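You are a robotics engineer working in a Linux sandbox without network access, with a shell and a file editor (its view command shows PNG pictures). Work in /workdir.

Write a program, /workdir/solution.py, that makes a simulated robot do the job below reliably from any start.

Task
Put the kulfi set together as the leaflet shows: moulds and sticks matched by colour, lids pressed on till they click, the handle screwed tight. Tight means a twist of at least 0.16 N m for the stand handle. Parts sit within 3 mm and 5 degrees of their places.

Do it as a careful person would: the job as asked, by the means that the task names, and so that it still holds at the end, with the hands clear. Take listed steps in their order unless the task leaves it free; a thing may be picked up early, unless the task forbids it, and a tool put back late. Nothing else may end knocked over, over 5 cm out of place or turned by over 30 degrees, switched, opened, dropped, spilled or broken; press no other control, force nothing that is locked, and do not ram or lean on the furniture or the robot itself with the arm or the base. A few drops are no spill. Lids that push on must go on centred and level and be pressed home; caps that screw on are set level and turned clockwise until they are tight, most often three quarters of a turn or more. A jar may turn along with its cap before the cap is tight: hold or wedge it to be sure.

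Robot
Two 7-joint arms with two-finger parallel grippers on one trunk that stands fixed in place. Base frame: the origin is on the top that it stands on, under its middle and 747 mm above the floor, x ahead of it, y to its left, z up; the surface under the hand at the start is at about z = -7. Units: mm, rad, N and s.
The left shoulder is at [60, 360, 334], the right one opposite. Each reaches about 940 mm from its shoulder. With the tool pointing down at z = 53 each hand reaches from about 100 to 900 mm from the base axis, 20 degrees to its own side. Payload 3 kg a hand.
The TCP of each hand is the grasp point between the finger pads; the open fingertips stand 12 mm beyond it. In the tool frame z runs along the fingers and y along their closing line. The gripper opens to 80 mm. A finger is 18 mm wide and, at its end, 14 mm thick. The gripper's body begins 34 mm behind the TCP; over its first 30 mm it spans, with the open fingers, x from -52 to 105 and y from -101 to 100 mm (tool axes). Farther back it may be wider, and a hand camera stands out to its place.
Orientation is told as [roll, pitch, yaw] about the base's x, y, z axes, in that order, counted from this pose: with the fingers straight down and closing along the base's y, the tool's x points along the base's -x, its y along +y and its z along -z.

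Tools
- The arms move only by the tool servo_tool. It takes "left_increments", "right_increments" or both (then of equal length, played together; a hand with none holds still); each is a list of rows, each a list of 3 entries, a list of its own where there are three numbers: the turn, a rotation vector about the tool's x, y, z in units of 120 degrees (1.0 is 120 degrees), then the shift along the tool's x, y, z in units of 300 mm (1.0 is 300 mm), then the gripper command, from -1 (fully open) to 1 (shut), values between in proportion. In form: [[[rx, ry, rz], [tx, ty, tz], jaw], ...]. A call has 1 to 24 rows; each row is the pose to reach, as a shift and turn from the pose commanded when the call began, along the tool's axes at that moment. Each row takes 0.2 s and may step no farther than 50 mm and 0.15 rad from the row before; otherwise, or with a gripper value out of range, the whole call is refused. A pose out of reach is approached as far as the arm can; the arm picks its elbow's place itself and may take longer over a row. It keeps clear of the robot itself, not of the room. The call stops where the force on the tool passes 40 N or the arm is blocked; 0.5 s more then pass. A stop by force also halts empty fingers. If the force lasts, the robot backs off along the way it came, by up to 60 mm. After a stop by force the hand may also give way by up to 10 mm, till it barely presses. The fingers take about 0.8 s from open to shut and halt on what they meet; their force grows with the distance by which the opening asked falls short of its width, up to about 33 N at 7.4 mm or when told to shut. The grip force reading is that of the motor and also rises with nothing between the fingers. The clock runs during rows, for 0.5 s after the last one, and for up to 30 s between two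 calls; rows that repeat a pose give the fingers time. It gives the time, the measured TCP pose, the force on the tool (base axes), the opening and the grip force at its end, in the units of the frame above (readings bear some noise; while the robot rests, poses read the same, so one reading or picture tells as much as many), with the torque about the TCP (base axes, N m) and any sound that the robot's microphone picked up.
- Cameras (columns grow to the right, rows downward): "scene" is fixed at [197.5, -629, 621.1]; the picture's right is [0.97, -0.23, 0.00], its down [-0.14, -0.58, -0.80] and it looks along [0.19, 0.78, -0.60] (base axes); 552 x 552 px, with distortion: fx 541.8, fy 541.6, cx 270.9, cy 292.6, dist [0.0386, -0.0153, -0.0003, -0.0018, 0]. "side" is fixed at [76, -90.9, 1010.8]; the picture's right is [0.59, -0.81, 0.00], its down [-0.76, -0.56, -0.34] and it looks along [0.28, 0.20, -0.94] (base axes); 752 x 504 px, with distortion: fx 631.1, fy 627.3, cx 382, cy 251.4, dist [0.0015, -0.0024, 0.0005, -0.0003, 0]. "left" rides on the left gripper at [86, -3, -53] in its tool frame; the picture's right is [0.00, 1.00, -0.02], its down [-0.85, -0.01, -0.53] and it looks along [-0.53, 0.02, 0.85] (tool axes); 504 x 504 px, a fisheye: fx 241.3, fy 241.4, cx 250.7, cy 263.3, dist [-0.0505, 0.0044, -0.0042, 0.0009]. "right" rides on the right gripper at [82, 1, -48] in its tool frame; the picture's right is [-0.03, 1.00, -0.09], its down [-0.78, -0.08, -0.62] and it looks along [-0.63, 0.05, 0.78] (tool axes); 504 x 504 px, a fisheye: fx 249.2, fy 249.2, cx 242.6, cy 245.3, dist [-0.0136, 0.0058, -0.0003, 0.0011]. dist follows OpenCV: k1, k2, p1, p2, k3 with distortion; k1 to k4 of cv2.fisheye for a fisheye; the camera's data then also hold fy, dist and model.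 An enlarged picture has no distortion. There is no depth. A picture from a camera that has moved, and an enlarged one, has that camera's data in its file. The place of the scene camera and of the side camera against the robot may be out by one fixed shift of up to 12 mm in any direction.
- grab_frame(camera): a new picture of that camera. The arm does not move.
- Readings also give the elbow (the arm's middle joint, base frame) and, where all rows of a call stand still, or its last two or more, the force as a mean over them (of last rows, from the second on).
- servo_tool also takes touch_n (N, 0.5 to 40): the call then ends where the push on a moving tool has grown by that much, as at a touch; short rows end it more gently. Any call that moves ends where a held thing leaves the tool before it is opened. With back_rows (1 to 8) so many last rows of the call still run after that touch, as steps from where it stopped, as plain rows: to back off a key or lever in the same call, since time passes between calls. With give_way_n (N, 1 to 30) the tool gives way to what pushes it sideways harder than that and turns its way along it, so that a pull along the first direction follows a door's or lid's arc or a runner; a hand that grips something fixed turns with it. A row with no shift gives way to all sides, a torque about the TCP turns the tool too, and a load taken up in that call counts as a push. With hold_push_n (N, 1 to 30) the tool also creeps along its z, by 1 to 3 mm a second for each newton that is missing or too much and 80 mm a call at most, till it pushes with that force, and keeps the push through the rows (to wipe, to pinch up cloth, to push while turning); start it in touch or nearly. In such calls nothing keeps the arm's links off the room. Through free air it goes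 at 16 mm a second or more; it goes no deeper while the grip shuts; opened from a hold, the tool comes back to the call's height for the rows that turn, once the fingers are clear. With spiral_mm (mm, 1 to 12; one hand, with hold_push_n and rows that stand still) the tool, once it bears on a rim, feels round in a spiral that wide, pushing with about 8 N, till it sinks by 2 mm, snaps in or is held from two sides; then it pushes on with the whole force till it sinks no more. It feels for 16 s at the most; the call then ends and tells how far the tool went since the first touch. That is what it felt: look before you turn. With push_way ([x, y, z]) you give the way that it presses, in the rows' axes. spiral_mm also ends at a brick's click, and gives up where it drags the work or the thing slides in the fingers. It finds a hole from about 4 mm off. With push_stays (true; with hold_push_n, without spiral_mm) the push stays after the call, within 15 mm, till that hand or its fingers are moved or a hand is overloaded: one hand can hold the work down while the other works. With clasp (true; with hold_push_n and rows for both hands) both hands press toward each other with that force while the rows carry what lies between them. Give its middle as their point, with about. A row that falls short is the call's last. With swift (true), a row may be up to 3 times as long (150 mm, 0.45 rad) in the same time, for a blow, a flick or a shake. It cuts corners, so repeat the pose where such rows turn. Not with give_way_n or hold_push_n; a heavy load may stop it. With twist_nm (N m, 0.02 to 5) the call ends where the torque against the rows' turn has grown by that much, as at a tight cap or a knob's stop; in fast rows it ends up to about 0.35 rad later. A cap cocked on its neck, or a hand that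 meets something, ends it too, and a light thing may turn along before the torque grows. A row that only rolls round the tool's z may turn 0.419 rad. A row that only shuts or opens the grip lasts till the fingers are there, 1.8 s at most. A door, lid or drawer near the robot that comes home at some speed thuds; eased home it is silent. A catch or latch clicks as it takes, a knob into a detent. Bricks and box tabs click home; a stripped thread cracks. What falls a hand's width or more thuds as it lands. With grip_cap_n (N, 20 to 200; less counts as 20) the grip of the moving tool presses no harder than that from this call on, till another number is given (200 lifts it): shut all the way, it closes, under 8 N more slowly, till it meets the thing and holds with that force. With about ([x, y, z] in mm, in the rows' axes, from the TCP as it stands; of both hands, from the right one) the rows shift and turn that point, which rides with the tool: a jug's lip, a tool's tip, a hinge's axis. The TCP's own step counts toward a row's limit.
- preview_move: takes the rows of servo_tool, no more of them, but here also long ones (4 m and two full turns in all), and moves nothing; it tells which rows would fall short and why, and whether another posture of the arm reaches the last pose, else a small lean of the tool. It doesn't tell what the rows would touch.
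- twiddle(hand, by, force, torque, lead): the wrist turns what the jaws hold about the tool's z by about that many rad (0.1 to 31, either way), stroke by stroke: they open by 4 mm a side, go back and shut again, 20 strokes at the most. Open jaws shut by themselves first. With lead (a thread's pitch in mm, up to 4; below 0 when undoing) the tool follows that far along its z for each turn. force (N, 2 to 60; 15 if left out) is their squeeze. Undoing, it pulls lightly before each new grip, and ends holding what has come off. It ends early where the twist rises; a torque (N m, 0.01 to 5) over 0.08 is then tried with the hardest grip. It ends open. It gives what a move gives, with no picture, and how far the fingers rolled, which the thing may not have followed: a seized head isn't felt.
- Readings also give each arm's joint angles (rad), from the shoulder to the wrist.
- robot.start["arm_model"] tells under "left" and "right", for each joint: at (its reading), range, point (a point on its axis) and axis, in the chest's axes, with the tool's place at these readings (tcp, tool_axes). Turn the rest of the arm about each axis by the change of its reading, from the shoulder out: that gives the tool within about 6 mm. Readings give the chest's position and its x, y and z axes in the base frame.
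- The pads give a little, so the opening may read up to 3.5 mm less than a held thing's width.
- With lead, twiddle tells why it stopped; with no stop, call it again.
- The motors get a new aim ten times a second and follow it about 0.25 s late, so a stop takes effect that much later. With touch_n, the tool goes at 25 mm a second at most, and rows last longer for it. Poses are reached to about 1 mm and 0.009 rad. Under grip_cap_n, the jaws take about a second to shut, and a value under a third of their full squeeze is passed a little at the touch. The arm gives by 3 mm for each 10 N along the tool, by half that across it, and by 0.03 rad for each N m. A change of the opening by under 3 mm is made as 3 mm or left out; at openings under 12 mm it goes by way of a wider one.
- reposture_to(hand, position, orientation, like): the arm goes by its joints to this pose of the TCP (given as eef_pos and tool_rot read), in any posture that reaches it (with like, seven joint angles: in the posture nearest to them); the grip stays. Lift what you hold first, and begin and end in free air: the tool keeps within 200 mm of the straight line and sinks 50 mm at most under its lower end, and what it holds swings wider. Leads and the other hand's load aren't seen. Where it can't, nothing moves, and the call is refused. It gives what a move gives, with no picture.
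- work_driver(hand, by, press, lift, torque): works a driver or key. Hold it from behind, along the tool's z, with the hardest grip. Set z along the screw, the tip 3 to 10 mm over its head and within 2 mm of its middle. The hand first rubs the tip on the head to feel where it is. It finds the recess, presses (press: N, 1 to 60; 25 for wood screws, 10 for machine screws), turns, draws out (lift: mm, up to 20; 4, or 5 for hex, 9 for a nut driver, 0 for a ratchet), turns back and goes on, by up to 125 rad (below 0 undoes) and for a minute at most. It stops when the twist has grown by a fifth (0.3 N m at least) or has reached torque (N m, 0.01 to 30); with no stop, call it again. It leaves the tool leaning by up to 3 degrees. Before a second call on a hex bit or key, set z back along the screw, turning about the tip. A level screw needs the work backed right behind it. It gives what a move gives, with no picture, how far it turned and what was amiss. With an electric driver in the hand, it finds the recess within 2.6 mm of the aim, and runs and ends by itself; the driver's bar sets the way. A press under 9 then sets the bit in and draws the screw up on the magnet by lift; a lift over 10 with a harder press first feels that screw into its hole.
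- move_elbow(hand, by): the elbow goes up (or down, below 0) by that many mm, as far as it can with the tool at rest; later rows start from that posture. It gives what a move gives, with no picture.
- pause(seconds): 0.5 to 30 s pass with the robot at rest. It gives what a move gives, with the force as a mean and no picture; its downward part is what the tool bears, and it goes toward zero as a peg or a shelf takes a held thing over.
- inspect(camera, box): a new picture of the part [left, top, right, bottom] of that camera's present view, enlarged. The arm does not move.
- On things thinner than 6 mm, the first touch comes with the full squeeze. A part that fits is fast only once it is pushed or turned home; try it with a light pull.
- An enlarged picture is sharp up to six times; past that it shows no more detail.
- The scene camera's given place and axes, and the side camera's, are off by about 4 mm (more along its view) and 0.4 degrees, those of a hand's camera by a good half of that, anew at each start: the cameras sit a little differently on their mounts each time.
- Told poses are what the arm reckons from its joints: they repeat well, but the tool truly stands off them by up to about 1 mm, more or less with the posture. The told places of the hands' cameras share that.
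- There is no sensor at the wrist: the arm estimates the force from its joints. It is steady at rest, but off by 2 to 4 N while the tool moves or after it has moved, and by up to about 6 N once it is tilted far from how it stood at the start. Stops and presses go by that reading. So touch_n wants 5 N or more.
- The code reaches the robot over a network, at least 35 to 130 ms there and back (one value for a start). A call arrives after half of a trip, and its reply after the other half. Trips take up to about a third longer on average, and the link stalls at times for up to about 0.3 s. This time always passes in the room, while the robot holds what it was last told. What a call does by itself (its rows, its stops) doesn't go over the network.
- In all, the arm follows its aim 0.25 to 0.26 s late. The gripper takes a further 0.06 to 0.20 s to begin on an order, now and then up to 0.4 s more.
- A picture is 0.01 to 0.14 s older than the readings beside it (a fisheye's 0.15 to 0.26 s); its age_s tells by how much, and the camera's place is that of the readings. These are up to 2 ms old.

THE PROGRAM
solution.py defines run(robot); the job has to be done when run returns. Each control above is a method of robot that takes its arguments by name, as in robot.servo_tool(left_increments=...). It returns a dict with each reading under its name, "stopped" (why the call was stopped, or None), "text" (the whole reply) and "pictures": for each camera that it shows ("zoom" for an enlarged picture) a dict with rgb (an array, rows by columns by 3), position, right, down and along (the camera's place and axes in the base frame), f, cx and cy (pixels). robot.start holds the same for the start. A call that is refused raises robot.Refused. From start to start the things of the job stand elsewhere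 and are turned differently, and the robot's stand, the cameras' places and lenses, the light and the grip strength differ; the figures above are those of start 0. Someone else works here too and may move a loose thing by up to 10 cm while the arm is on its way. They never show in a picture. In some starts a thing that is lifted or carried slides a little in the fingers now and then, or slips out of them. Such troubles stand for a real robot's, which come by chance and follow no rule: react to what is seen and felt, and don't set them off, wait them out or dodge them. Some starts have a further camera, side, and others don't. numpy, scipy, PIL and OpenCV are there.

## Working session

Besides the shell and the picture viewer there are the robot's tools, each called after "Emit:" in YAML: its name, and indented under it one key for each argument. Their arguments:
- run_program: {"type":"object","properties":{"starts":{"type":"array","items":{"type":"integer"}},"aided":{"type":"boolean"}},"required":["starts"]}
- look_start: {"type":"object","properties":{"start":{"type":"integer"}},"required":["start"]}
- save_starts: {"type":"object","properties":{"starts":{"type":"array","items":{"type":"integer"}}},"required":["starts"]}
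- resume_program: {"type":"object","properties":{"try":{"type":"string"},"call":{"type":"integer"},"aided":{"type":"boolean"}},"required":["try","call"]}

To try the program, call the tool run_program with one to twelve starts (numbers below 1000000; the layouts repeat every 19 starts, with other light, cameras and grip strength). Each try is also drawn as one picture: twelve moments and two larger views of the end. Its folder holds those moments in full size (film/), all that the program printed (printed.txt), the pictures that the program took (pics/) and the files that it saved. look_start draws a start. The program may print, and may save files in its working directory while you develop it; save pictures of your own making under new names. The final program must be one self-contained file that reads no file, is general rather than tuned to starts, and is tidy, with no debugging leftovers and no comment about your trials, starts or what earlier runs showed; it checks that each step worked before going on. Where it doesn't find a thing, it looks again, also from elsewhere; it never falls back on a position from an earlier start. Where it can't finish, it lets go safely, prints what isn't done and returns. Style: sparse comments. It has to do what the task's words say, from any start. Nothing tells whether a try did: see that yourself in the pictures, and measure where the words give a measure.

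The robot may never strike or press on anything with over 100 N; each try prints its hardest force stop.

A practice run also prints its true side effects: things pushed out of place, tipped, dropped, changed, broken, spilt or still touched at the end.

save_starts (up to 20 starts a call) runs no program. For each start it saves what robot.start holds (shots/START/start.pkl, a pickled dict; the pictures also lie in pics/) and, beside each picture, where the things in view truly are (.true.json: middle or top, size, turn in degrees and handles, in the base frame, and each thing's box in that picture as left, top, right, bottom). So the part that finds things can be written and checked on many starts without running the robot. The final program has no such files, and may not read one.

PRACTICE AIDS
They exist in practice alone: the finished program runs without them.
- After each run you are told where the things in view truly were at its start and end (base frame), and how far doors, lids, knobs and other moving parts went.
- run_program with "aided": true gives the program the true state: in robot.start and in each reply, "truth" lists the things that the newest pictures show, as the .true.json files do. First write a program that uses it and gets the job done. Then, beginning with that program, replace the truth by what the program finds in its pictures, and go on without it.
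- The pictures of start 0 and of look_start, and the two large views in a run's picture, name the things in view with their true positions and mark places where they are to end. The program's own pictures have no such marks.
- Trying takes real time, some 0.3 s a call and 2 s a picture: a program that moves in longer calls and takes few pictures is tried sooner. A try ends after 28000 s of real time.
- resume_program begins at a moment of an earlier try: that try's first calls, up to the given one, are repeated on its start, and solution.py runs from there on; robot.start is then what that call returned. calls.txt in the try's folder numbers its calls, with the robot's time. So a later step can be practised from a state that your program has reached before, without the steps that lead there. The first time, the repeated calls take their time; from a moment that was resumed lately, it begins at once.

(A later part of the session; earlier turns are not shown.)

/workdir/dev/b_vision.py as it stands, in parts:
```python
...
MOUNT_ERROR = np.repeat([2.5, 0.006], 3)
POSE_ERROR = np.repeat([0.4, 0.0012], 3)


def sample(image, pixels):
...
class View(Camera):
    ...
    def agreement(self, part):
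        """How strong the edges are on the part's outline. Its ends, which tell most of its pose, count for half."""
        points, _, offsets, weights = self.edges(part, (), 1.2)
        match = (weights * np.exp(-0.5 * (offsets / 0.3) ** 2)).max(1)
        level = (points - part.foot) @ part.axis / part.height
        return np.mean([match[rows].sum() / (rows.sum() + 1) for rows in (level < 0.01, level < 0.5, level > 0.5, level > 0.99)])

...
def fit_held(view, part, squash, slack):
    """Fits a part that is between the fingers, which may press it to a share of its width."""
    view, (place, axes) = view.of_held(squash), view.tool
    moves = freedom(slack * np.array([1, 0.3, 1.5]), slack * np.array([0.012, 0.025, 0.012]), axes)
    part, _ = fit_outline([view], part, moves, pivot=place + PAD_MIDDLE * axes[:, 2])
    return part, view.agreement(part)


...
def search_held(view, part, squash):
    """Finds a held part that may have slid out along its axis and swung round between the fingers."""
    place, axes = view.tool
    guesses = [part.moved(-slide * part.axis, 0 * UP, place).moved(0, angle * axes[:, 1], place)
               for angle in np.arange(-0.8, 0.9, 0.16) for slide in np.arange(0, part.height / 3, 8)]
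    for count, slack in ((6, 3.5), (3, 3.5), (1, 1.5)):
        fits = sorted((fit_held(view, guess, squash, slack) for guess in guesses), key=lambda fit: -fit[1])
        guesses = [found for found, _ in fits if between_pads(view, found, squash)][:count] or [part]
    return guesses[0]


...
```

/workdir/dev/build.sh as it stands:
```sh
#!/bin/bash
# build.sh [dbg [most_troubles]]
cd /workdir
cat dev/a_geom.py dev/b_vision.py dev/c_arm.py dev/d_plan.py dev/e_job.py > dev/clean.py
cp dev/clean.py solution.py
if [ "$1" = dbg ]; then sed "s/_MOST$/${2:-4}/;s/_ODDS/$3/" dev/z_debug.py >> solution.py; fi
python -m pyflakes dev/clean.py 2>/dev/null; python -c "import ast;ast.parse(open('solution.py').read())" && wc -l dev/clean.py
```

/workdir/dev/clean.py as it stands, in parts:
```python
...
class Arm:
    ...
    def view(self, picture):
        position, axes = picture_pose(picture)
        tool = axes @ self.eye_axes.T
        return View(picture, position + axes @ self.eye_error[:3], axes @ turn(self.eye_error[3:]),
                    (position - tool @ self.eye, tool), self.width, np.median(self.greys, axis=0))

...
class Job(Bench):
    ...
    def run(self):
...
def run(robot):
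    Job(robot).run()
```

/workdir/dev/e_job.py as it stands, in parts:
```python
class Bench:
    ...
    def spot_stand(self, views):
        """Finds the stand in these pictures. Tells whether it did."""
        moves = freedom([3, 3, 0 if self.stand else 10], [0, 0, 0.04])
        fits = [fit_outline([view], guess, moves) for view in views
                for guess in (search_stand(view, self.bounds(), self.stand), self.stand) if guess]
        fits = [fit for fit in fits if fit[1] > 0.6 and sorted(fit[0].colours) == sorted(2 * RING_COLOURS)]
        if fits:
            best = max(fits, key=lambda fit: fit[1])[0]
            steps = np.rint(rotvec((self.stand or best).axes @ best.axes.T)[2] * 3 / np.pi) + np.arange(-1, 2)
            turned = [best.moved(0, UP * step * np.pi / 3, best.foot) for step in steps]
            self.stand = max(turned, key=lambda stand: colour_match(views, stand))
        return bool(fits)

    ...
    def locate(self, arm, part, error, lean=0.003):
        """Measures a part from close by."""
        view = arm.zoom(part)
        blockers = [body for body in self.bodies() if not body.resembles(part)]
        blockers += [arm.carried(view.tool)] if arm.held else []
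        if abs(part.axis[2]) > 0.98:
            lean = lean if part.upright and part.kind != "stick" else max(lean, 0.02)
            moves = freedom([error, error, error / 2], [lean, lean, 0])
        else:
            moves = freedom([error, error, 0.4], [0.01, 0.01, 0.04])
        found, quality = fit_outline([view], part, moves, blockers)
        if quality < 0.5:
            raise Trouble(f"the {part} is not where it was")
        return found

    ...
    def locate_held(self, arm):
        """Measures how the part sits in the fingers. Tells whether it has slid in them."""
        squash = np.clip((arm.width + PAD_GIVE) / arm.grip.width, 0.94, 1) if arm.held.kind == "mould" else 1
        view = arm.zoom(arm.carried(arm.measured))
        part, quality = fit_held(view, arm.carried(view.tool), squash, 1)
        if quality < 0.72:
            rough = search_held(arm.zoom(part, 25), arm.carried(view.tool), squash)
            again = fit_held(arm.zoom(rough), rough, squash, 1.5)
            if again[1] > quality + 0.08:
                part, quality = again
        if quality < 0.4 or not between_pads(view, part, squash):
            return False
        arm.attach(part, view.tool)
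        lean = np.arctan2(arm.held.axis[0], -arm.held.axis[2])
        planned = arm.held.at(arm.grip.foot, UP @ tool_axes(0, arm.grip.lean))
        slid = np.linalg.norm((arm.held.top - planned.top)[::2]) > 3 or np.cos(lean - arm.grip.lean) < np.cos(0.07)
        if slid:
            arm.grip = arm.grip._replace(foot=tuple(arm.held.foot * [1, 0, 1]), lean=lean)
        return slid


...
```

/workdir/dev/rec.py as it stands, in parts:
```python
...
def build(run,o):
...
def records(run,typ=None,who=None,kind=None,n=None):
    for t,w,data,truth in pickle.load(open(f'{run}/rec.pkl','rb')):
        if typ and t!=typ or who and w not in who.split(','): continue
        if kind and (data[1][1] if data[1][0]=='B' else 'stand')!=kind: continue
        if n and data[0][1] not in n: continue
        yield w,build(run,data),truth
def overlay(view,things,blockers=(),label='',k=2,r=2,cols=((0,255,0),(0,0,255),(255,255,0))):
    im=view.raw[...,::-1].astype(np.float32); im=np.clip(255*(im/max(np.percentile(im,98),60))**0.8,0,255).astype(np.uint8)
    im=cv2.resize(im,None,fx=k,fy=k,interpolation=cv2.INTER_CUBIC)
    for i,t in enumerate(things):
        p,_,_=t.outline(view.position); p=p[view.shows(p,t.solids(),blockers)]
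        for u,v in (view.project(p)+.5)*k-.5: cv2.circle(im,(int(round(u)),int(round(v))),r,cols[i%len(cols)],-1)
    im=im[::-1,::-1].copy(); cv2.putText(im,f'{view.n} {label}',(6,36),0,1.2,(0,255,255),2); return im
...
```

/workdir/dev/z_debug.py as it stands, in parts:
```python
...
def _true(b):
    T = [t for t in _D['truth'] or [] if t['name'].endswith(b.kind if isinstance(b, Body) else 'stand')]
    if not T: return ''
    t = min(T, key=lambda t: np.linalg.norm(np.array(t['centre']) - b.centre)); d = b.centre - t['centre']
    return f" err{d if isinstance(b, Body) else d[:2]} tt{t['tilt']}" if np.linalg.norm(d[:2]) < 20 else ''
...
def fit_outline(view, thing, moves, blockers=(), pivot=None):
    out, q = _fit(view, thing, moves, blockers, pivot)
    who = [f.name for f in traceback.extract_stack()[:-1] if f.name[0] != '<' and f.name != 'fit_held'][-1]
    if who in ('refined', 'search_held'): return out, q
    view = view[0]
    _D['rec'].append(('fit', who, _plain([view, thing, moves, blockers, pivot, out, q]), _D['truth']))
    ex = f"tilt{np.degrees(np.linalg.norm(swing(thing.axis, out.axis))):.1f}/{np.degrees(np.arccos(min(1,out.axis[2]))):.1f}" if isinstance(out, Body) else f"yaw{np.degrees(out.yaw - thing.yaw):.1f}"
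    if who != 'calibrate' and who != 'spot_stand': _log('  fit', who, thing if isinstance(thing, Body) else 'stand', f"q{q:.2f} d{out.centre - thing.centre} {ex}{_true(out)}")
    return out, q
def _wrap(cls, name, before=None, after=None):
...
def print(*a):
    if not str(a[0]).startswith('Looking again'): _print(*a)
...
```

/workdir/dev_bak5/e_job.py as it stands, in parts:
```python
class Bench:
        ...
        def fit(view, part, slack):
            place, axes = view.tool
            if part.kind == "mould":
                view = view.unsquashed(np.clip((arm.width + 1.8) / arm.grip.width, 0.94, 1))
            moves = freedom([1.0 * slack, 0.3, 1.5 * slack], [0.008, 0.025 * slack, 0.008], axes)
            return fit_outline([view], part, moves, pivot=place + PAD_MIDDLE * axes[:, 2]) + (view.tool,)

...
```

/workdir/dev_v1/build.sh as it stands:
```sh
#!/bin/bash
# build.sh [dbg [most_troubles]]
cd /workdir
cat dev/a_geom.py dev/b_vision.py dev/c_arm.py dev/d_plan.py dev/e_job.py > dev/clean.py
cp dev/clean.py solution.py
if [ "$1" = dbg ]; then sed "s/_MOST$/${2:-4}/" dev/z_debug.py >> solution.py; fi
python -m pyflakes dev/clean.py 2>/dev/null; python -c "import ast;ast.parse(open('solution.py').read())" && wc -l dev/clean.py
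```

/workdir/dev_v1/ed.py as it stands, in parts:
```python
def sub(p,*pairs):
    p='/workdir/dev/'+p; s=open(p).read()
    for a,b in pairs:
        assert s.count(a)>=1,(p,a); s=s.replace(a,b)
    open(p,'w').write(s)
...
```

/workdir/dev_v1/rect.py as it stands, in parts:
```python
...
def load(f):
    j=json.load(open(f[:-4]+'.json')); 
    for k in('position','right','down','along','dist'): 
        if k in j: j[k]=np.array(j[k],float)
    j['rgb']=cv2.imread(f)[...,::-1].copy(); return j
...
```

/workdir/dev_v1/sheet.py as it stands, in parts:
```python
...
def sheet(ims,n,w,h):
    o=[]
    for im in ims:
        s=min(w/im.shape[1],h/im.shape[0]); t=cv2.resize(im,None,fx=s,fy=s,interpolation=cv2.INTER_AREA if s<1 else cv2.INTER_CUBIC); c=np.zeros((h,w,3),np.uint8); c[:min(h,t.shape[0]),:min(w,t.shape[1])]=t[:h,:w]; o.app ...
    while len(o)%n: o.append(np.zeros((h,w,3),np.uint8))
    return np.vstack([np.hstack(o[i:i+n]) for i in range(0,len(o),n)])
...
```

```bash
cd /workdir; cat > dev/hs6.py <<'E'
# whole locate_held logic on recorded views: hs6.py bad|lid part
from rec import *
mode,part=sys.argv[1],int(sys.argv[2])
A=pickle.load(open('dev/held.pkl','rb'))
rows=[x for x in A if x[6]>2.5] if mode=='bad' else sorted([x for x in A if x[3]=='lid'],key=lambda x:x[5])
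if mode=='lid': rows=rows[:30]+rows[30::16]
else: rows=[x for i,x in enumerate(rows) if sum(y[0]==x[0] and y[4]==x[4] for y in rows[:i])<3]
o=[]
for run,i,n,kind,*_ in rows[part::2]:
    _,_,d,truth=pickle.load(open(f'{run}/rec.pkl','rb'))[i]
    v,thing,moves,bl,pivot,ref,q=build(run,d)
    x=min([x for x in truth if x['name'].endswith(kind)] or [dict(centre=ref.centre,tilt=0)],key=lambda x:np.linalg.norm(x['centre']-ref.centre))
    if mode=='lid': x=dict(centre=ref.centre,tilt=np.degrees(ref.tilt))
    E=lambda h:f"e{np.linalg.norm(h.centre-x['centre']):.0f}t{np.degrees(h.tilt)-x['tilt']:.0f}"
    f,a=fit_held(v,thing,1,1); g,b=fit_held(v,search_held(v,thing,1),1,1.5)
    o.append(f"{run[-3:]}:{n}{kind[0]} q{q:.2f} {a:.2f}{E(f)}>{b:.2f}{E(g)}")
for i in range(0,len(o),4): print(' | '.join(o[i:i+4]))
E
for m in bad lid; do (OMP_NUM_THREADS=1 python3 dev/hs6.py $m 0 & OMP_NUM_THREADS=1 python3 dev/hs6.py $m 1; wait); echo; done
```

```text
111:192m q0.86 0.65e3t0>0.65e3t0 | 111:341m q0.91 0.72e4t-0>0.76e5t0 | 111:386m q0.70 0.69e3t-0>0.69e3t-0 | 115:1077s q0.83 0.37e5t-3>0.76e1t-0
116:403m q0.55 0.61e18t-0>0.75e2t-0 | 120:267m q0.74 0.57e24t42>0.53e24t42 | 122:843s q0.41 0.25e15t0>0.59e1t1 | 127:415m q0.60 0.33e6t6>0.63e1t0
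128:1036s q0.74 0.42e6t4>0.58e0t-0 | 128:1263s q0.71 0.30e5t15>0.54e0t0 | 128:1275s q0.51 0.29e9t-9>0.56e0t0 | 131:258m q0.84 0.64e3t1>0.65e3t1
131:469m q0.99 0.76e3t-1>0.75e3t-0 | 133:683s q0.55 0.32e6t7>0.54e1t0 | 134:531m q0.74 0.44e2t-3>0.72e1t-0 | 135:289m q0.83 0.55e3t1>0.54e3t0
135:488m q0.68 0.33e4t15>0.40e2t0 | 135:531m q0.76 0.43e3t-3>0.47e2t1 | 138:879s q0.75 0.34e9t9>0.53e1t0 | 138:1000s q0.76 0.35e9t-11>0.52e1t0
140:371m q0.55 0.38e6t5>0.70e0t0 | 148:620s q0.81 0.45e2t3>0.54e1t-1 | 148:630s q0.78 0.50e1t-2>0.57e1t0 | 149:879s q0.67 0.32e7t15>0.54e1t0
151:784s q0.77 0.46e3t6>0.52e1t0 | 153:254m q0.82 0.49e4t1>0.49e4t1 | 158:341m q0.50 0.41e1t3>0.42e1t3
111:188m q0.80 0.67e3t1>0.67e3t1 | 111:306m q0.90 0.68e3t0>0.68e3t1 | 111:345m q0.96 0.72e4t1>0.72e4t1 | 115:1075s q0.26 0.19e20t-10>0.53e2t0
115:1083s q0.82 0.77e1t-0>0.77e1t-0 | 119:669s q0.55 0.37e13t1>0.53e1t0 | 121:784s q0.59 0.44e10t1>0.57e1t0 | 123:709s q0.78 0.42e6t9>0.53e1t0
128:388m q0.53 0.26e15t13>0.73e1t-0 | 128:1042s q0.75 0.45e2t-3>0.58e1t1 | 128:1269s q0.65 0.27e15t13>0.49e1t0 | 131:254m q0.87 0.72e3t-0>0.73e3t-0
131:319m q0.81 0.50e3t-0>0.50e4t0 | 133:677s q0.65 0.45e2t6>0.51e2t0 | 134:457m q0.68 0.39e4t-4>0.48e1t-0 | 134:535m q0.70 0.49e2t-3>0.67e1t0
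135:293m q0.81 0.52e2t0>0.52e2t0 | 135:515m q0.74 0.42e3t-4>0.47e3t2 | 138:152h q0.55 0.60e2t-0>0.60e1t-1 | 138:994s q0.86 0.33e11t14>0.52e1t0
138:1004s q0.72 0.35e9t-11>0.50e1t0 | 143:403m q0.64 0.39e2t2>0.70e1t1 | 148:626s q0.76 0.46e2t-5>0.56e0t-0 | 149:440m q0.68 0.50e3t-3>0.57e1t0
149:985s q0.73 0.44e4t6>0.54e1t0 | 153:250m q0.82 0.57e3t-0>0.57e4t-0 | 153:386m q0.84 0.68e3t-0>0.68e3t-0 | 158:343m q0.53 0.39e1t2>0.41e0t3

118:750l q0.17 0.14e2t-0>0.23e3t0 | 118:697l q0.20 0.25e1t-0>0.19e3t0 | 145:494l q0.23 0.18e2t-1>0.20e3t0 | 141:745l q0.28 0.24e1t-0>0.26e5t41
118:758l q0.30 0.37e0t0>0.10e6t0 | 118:645l q0.31 0.42e1t1>0.36e1t2 | 145:407l q0.31 0.25e0t-0>0.26e0t-1 | 118:705l q0.34 0.17e1t-0>0.17e8t14
118:752l q0.42 0.43e1t0>0.46e1t0 | 145:496l q0.44 0.26e0t-0>0.27e2t-1 | 130:462l q0.48 0.29e0t0>0.39e18t39 | 143:683l q0.51 0.32e0t-0>0.31e4t0
112:732l q0.55 0.67e0t-0>0.67e0t-0 | 118:635l q0.58 0.68e0t0>0.68e0t0 | 118:776l q0.59 0.66e0t-0>0.66e0t-0 | 118:597l q0.72 0.71e0t0>0.71e0t-0
156:436l q0.76 0.76e0t0>0.76e0t0 | 144:739l q0.80 0.71e0t-0>0.71e0t-0 | 124:469l q0.82 0.73e0t-0>0.73e0t0 | 139:849l q0.84 0.72e0t-0>0.72e0t-0
150:618l q0.85 0.75e0t0>0.75e0t0 | 112:700l q0.87 0.71e0t0>0.71e0t0 | 122:628l q0.88 0.79e0t-0>0.79e0t0 | 115:608l q0.89 0.76e0t-0>0.76e0t0
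135:728l q0.90 0.73e0t-0>0.73e0t0 | 140:1542l q0.91 0.75e0t0>0.75e0t0 | 149:516l q0.91 0.78e0t0>0.78e0t-0 | 151:637l q0.92 0.82e0t-0>0.82e0t0
143:1109l q0.93 0.73e0t-0>0.73e0t-0 | 153:537l q0.94 0.77e0t0>0.77e0t0 | 139:704l q0.94 0.74e0t-0>0.74e0t-0 | 142:903l q0.95 0.82e0t-0>0.82e0t-0
133:448l q0.96 0.77e0t-0>0.78e0t0 | 145:1046l q0.97 0.80e0t0>0.80e0t0 | 142:1011l q0.98 0.83e0t-0>0.83e0t0 | 154:679l q0.99 0.79e0t-0>0.79e0t-0
118:649l q0.16 0.17e2t0>0.14e21t46 | 145:405l q0.18 0.21e0t-0>0.27e12t51 | 118:643l q0.22 0.23e0t-0>0.17e3t0 | 140:628l q0.26 0.20e1t-0>0.30e13t47
118:703l q0.29 0.19e2t0>0.14e23t52 | 118:699l q0.30 0.36e0t2>0.61e16t17 | 140:630l q0.31 0.22e2t0>0.25e3t-4 | 141:747l q0.33 0.25e5t0>0.26e11t37
118:651l q0.35 0.32e0t-0>0.32e0t-0 | 118:760l q0.42 0.34e0t0>0.73e10t42 | 143:685l q0.47 0.32e0t-1>0.32e4t-0 | 118:766l q0.50 0.34e0t-0>0.77e10t42
112:740l q0.52 0.66e0t-0>0.66e0t0 | 112:734l q0.57 0.66e0t-0>0.66e0t-0 | 118:774l q0.58 0.66e0t-0>0.66e0t-0 | 118:782l q0.59 0.71e0t-0>0.71e0t-0
111:459l q0.74 0.68e0t-0>0.68e0t0 | 126:665l q0.78 0.48e0t-0>0.48e0t-0 | 147:1455l q0.81 0.71e0t-0>0.71e0t0 | 144:743l q0.83 0.76e0t-0>0.76e0t-0
148:539l q0.85 0.73e0t0>0.74e0t0 | 145:932l q0.86 0.72e0t-0>0.73e0t0 | 138:581l q0.87 0.69e0t-0>0.69e0t0 | 141:705l q0.88 0.77e0t0>0.77e0t0
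139:776l q0.89 0.77e0t-0>0.77e0t0 | 147:2064l q0.90 0.73e0t-0>0.74e0t-0 | 116:445l q0.91 0.75e0t0>0.75e0t0 | 116:489l q0.92 0.76e0t-0>0.76e0t0
117:601l q0.92 0.70e0t0>0.70e0t0 | 119:550l q0.93 0.72e0t0>0.72e0t-0 | 150:512l q0.94 0.76e0t0>0.76e0t0 | 150:389l q0.95 0.72e0t-0>0.72e0t0
130:650l q0.96 0.79e0t-0>0.79e0t-0 | 151:400l q0.96 0.79e0t-0>0.79e0t0 | 140:1453l q0.97 0.79e0t0>0.79e0t0 | 139:665l q0.98 0.81e0t0>0.81e0t0
151:404l q1.00 0.79e0t0>0.79e0t0
```

```bash
cd /workdir; cat > dev/hs5.py <<'E'
from rec import *
ims=[]
for r,n in [('019_start118',649),('019_start118',703),('019_start118',766),('024_start145',405),('024_start140',628),('024_start141',745),('020_start130',462),('024_start143',683)]:
    run='runs/'+r
    w,(v,thing,moves,bl,pivot,ref,q),truth=next(records(run,'fit',n=[n])); place,axes=v.tool
    g,b=fit_held(v,search_held(v,thing,1),1,1.5)
    print(r,n,'%.2f'%b,v.opening,(g.top-place)@axes,g.axis@axes)
    ims.append(overlay(v,[g],label='%.2f'%b))
cv2.imwrite('my/a.png',sheet(ims,4,400,400))
E
OMP_NUM_THREADS=1 python3 dev/hs5.py
```

```text
019_start118 649 0.14 13.3 [  6.4   -2.09 -29.06] [1.   0.   0.07]
019_start118 703 0.14 13.0 [  8.07  -2.23 -28.95] [ 0.99 -0.02  0.17]
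019_start118 766 0.77 13.0 [ 0.14 -0.04  7.69] [ 0.01  0.   -1.  ]
024_start145 405 0.27 18.3 [ 4.94 -0.65 10.59] [-0.77  0.05 -0.63]
024_start140 628 0.30 19.9 [6.29 1.49 9.02] [-0.73 -0.09 -0.68]
024_start141 745 0.26 20.2 [-1.86 -1.33 10.98] [-0.66  0.   -0.75]
020_start130 462 0.39 19.8 [12.09  1.21  2.81] [-0.62 -0.15 -0.77]
024_start143 683 0.31 21.0 [-0.05 -0.7   0.39] [-0.02 -0.   -1.  ]
```

View /workdir/my/a.png

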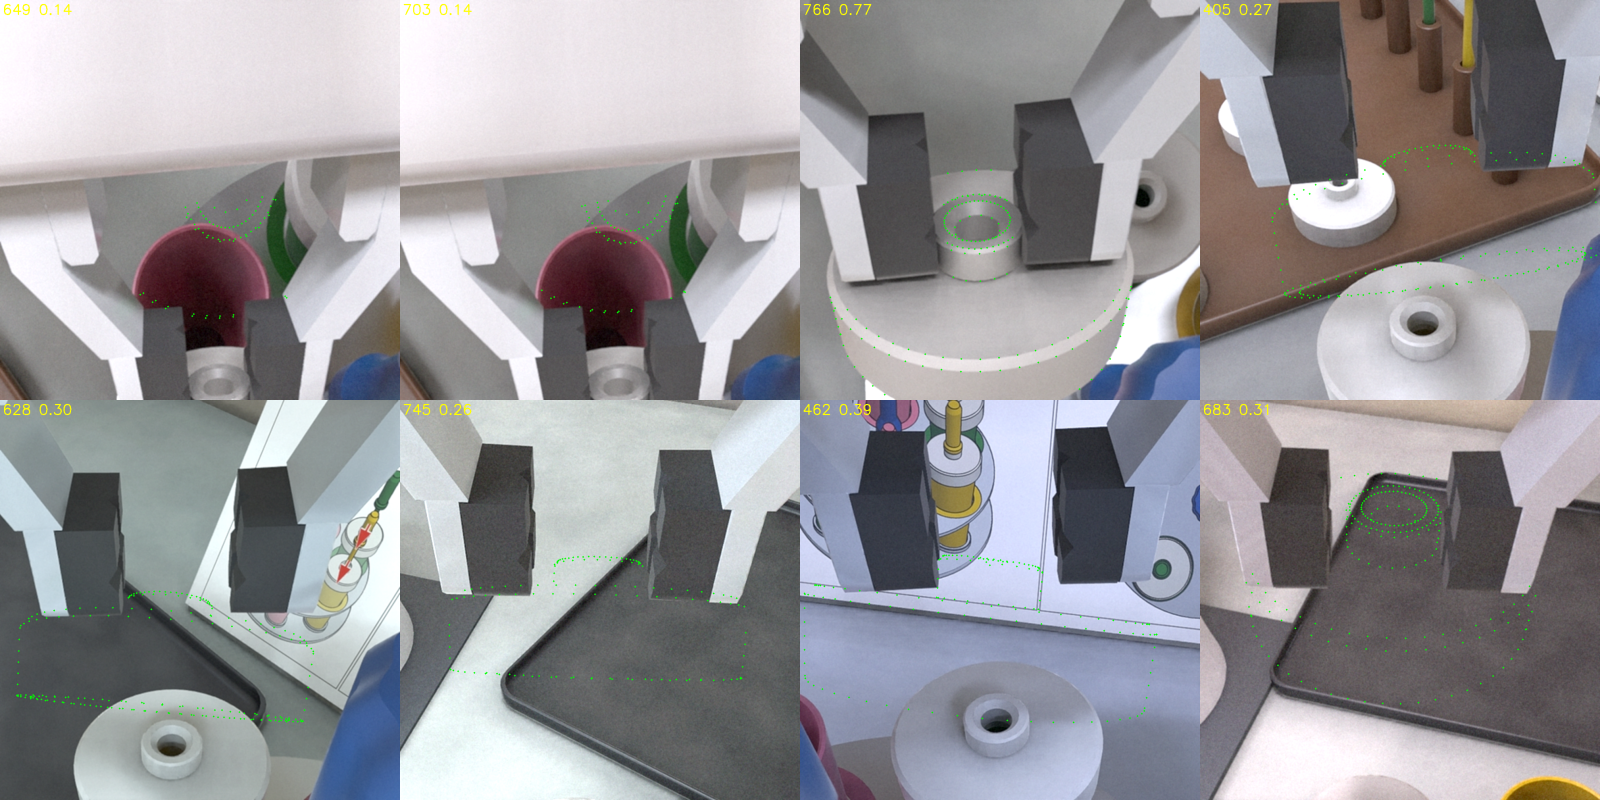

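```bash
cd /workdir; python3 - <<'E'
import sys; sys.path.insert(0,'dev')
from ed import *
sub('e_job.py',
 ("        if quality < 0.72:\n","        if quality < (0.55 if part.kind == \"handle\" else 0.66):\n"),
 ("again[1] > quality + 0.08","again[1] > max(quality + 0.05, 0.42)"),
 ("if quality < 0.4 or not between_pads","if quality < 0.36 or not between_pads"))
sub('z_debug.py',
 ("    view = view[0]\n","    view = view[0]\n    q0 = q\n    if who == 'locate_held': q = view.agreement(out)\n"),
 ("{ex}{_true(out)}\")\n    return out, q","{ex}{_true(out)}\")\n    return out, q0"))
E
dev/build.sh >/dev/null; cat > dev/hs7.py <<'E'
# refit recorded 'locate' fits with the present code
from rec import *
import collections
D=collections.defaultdict(list)
for run in sorted(glob.glob('runs/026_*'))[:9]:
    try: R=list(records(run,'fit','locate',sys.argv[1]))
    except Exception: continue
    for w,(v,thing,moves,bl,pivot,ref,q),truth in R:
        o,q2=fit_outline([v],thing,moves,bl,pivot); D[ref.colour].append((q,q2,np.linalg.norm(o.centre-ref.centre)))
for k,x in D.items(): print(k,len(x),np.percentile(x,[0,3,10,50,100],axis=0).T.round(2).tolist())
E
OMP_NUM_THREADS=1 python3 dev/hs7.py stick & OMP_NUM_THREADS=1 python3 dev/hs7.py handle;  OMP_NUM_THREADS=1 python3 dev/hs7.py lid; wait; dev/build.sh dbg 16
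```

```text
blue 26 [[0.47, 0.53, 0.63, 0.73, 0.85], [0.48, 0.53, 0.64, 0.73, 0.88], [0.02, 0.02, 0.02, 0.04, 0.3]]
green 42 [[0.76, 0.82, 0.84, 0.92, 0.97], [0.83, 0.85, 0.86, 0.93, 0.97], [0.01, 0.01, 0.02, 0.09, 0.2]]
yellow 42 [[0.82, 0.84, 0.9, 0.94, 1.0], [0.51, 0.83, 0.92, 0.95, 0.99], [0.01, 0.02, 0.02, 0.05, 2.28]]
pink 42 [[0.87, 0.89, 0.9, 0.93, 0.96], [0.89, 0.91, 0.92, 0.94, 0.97], [0.01, 0.01, 0.02, 0.06, 0.2]]
white 216 [[0.84, 0.9, 0.92, 0.96, 1.0], [0.87, 0.9, 0.92, 0.96, 0.99], [0.0, 0.0, 0.0, 0.01, 0.04]]
2000 dev/clean.py
```

```bash
cd /workdir; cat > dev/hs7.py <<'E'
from rec import *
ims=[]
for run in sorted(glob.glob('runs/026_*')+glob.glob('runs/021_*')):
    try: R=list(records(run,'fit','locate',sys.argv[1]))
    except Exception: continue
    for w,(v,thing,moves,bl,pivot,ref,q),truth in R:
        o,q2=fit_outline([v],thing,moves,bl,pivot)
        if q2<float(sys.argv[2]):
            o3,q3=fit_outline([v],o,moves,bl,pivot); v.colour_blind=True; o4,q4=fit_outline([v],o3,moves/4,bl,pivot)
            print(run,v.n,ref,'%.2f %.2f %.2f %.2f'%(q,q2,q3,q4),ref.centre-thing.centre,o.centre-ref.centre,o3.centre-ref.centre); ims.append(overlay(v,[ref,o],bl))
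if ims: cv2.imwrite(f'my/{sys.argv[3]}.png',sheet(ims[:4],4,400,400))
E
OMP_NUM_THREADS=1 python3 dev/hs7.py stick .8 b & OMP_NUM_THREADS=1 python3 dev/hs7.py handle .62 a; wait
```

```text
runs/021_start133 179 blue handle 0.60 0.61 0.62 0.76 [0.03 0.06 0.02] [0.   0.01 0.02] [0.   0.   0.03]
runs/021_start133 206 blue handle 0.61 0.61 0.62 0.75 [-0.63  0.12  0.43] [-0.01  0.03 -0.01] [ 0.01 -0.03  0.07]
runs/021_start134 171 blue handle 0.59 0.59 0.59 0.66 [ 0.07 -1.5   0.28] [ 0.03  0.01 -0.08] [ 0.   -0.02 -0.01]
runs/021_start134 199 blue handle 0.54 0.55 0.56 0.68 [-0.18 -0.13  0.8 ] [ 0.04 -0.01  0.02] [ 0.17 -0.04  0.22]
runs/021_start138 161 blue handle 0.60 0.60 0.59 0.76 [ 0.58 -0.83  0.09] [0.01 0.05 0.04] [0.01 0.05 0.04]
runs/026_start153 193 blue handle 0.55 0.55 0.57 0.78 [ 0.01 -0.31  0.53] [-0.05  0.   -0.11] [ 0.05 -0.03  0.03]
runs/026_start154 163 blue handle 0.47 0.48 0.46 0.70 [-0.71 -1.05 -0.26] [-0.11 -0.05 -0.22] [-0.21 -0.09 -0.38]
runs/021_start133 662 green stick 0.74 0.78 0.78 0.90 [ 0.41 -0.24 -1.64] [ 0.02  0.03 -0.04] [ 0.05 -0.12 -0.5 ]
runs/021_start133 665 green stick 0.73 0.77 0.76 0.86 [-0.12  0.01 -0.21] [-0.01  0.05  0.07] [-0.01  0.03 -0.07]
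runs/026_start149 929 yellow stick 0.82 0.51 0.87 0.87 [ 4.14  2.68 -1.16] [ 0.8  -0.91  1.94] [ 0.02 -0.03 -0.14]
runs/026_start157 859 green stick 0.78 0.75 0.75 0.75 [-0.44 -0.27 -0.68] [-0.03 -0.01 -0.02] [-0.17 -0.04 -0.34]
```

View /workdir/my/a.png

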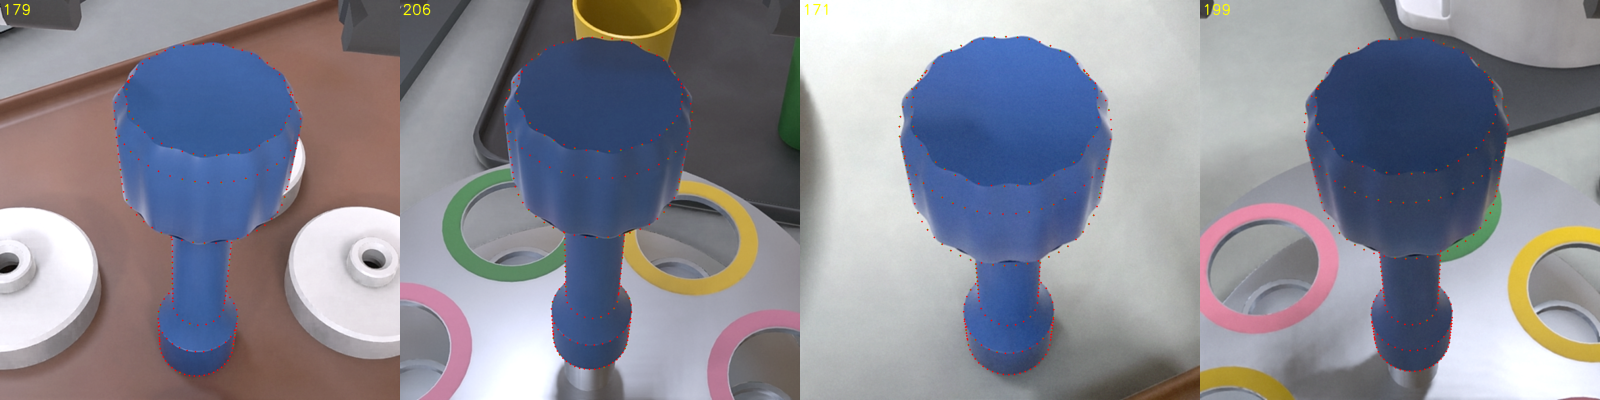

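```bash
cd /workdir; python3 - <<'E'
import sys; sys.path.insert(0,'dev')
from ed import *
sub('e_job.py',
 ('''        found, quality = fit_outline([view], part, moves, blockers)
        if quality < 0.5:
''','''        first = fit_outline([view], part, moves, blockers)
        found, quality = max(first, fit_outline([view], first[0], moves / 2, blockers), key=QUALITY)
        if quality < (0.35 if part.kind == "handle" else 0.5):
'''),("max(fits, key=lambda fit: fit[1])[0]","max(fits, key=QUALITY)[0]"))
sub('b_vision.py',("key=lambda fit: -fit[1])","key=QUALITY, reverse=True)"),("POSE_ERROR = np.repeat([0.4, 0.0012], 3)\n","POSE_ERROR = np.repeat([0.4, 0.0012], 3)\nQUALITY = itemgetter(1)\n"))
E
dev/build.sh dbg 16
```

```text
2002 dev/clean.py
```

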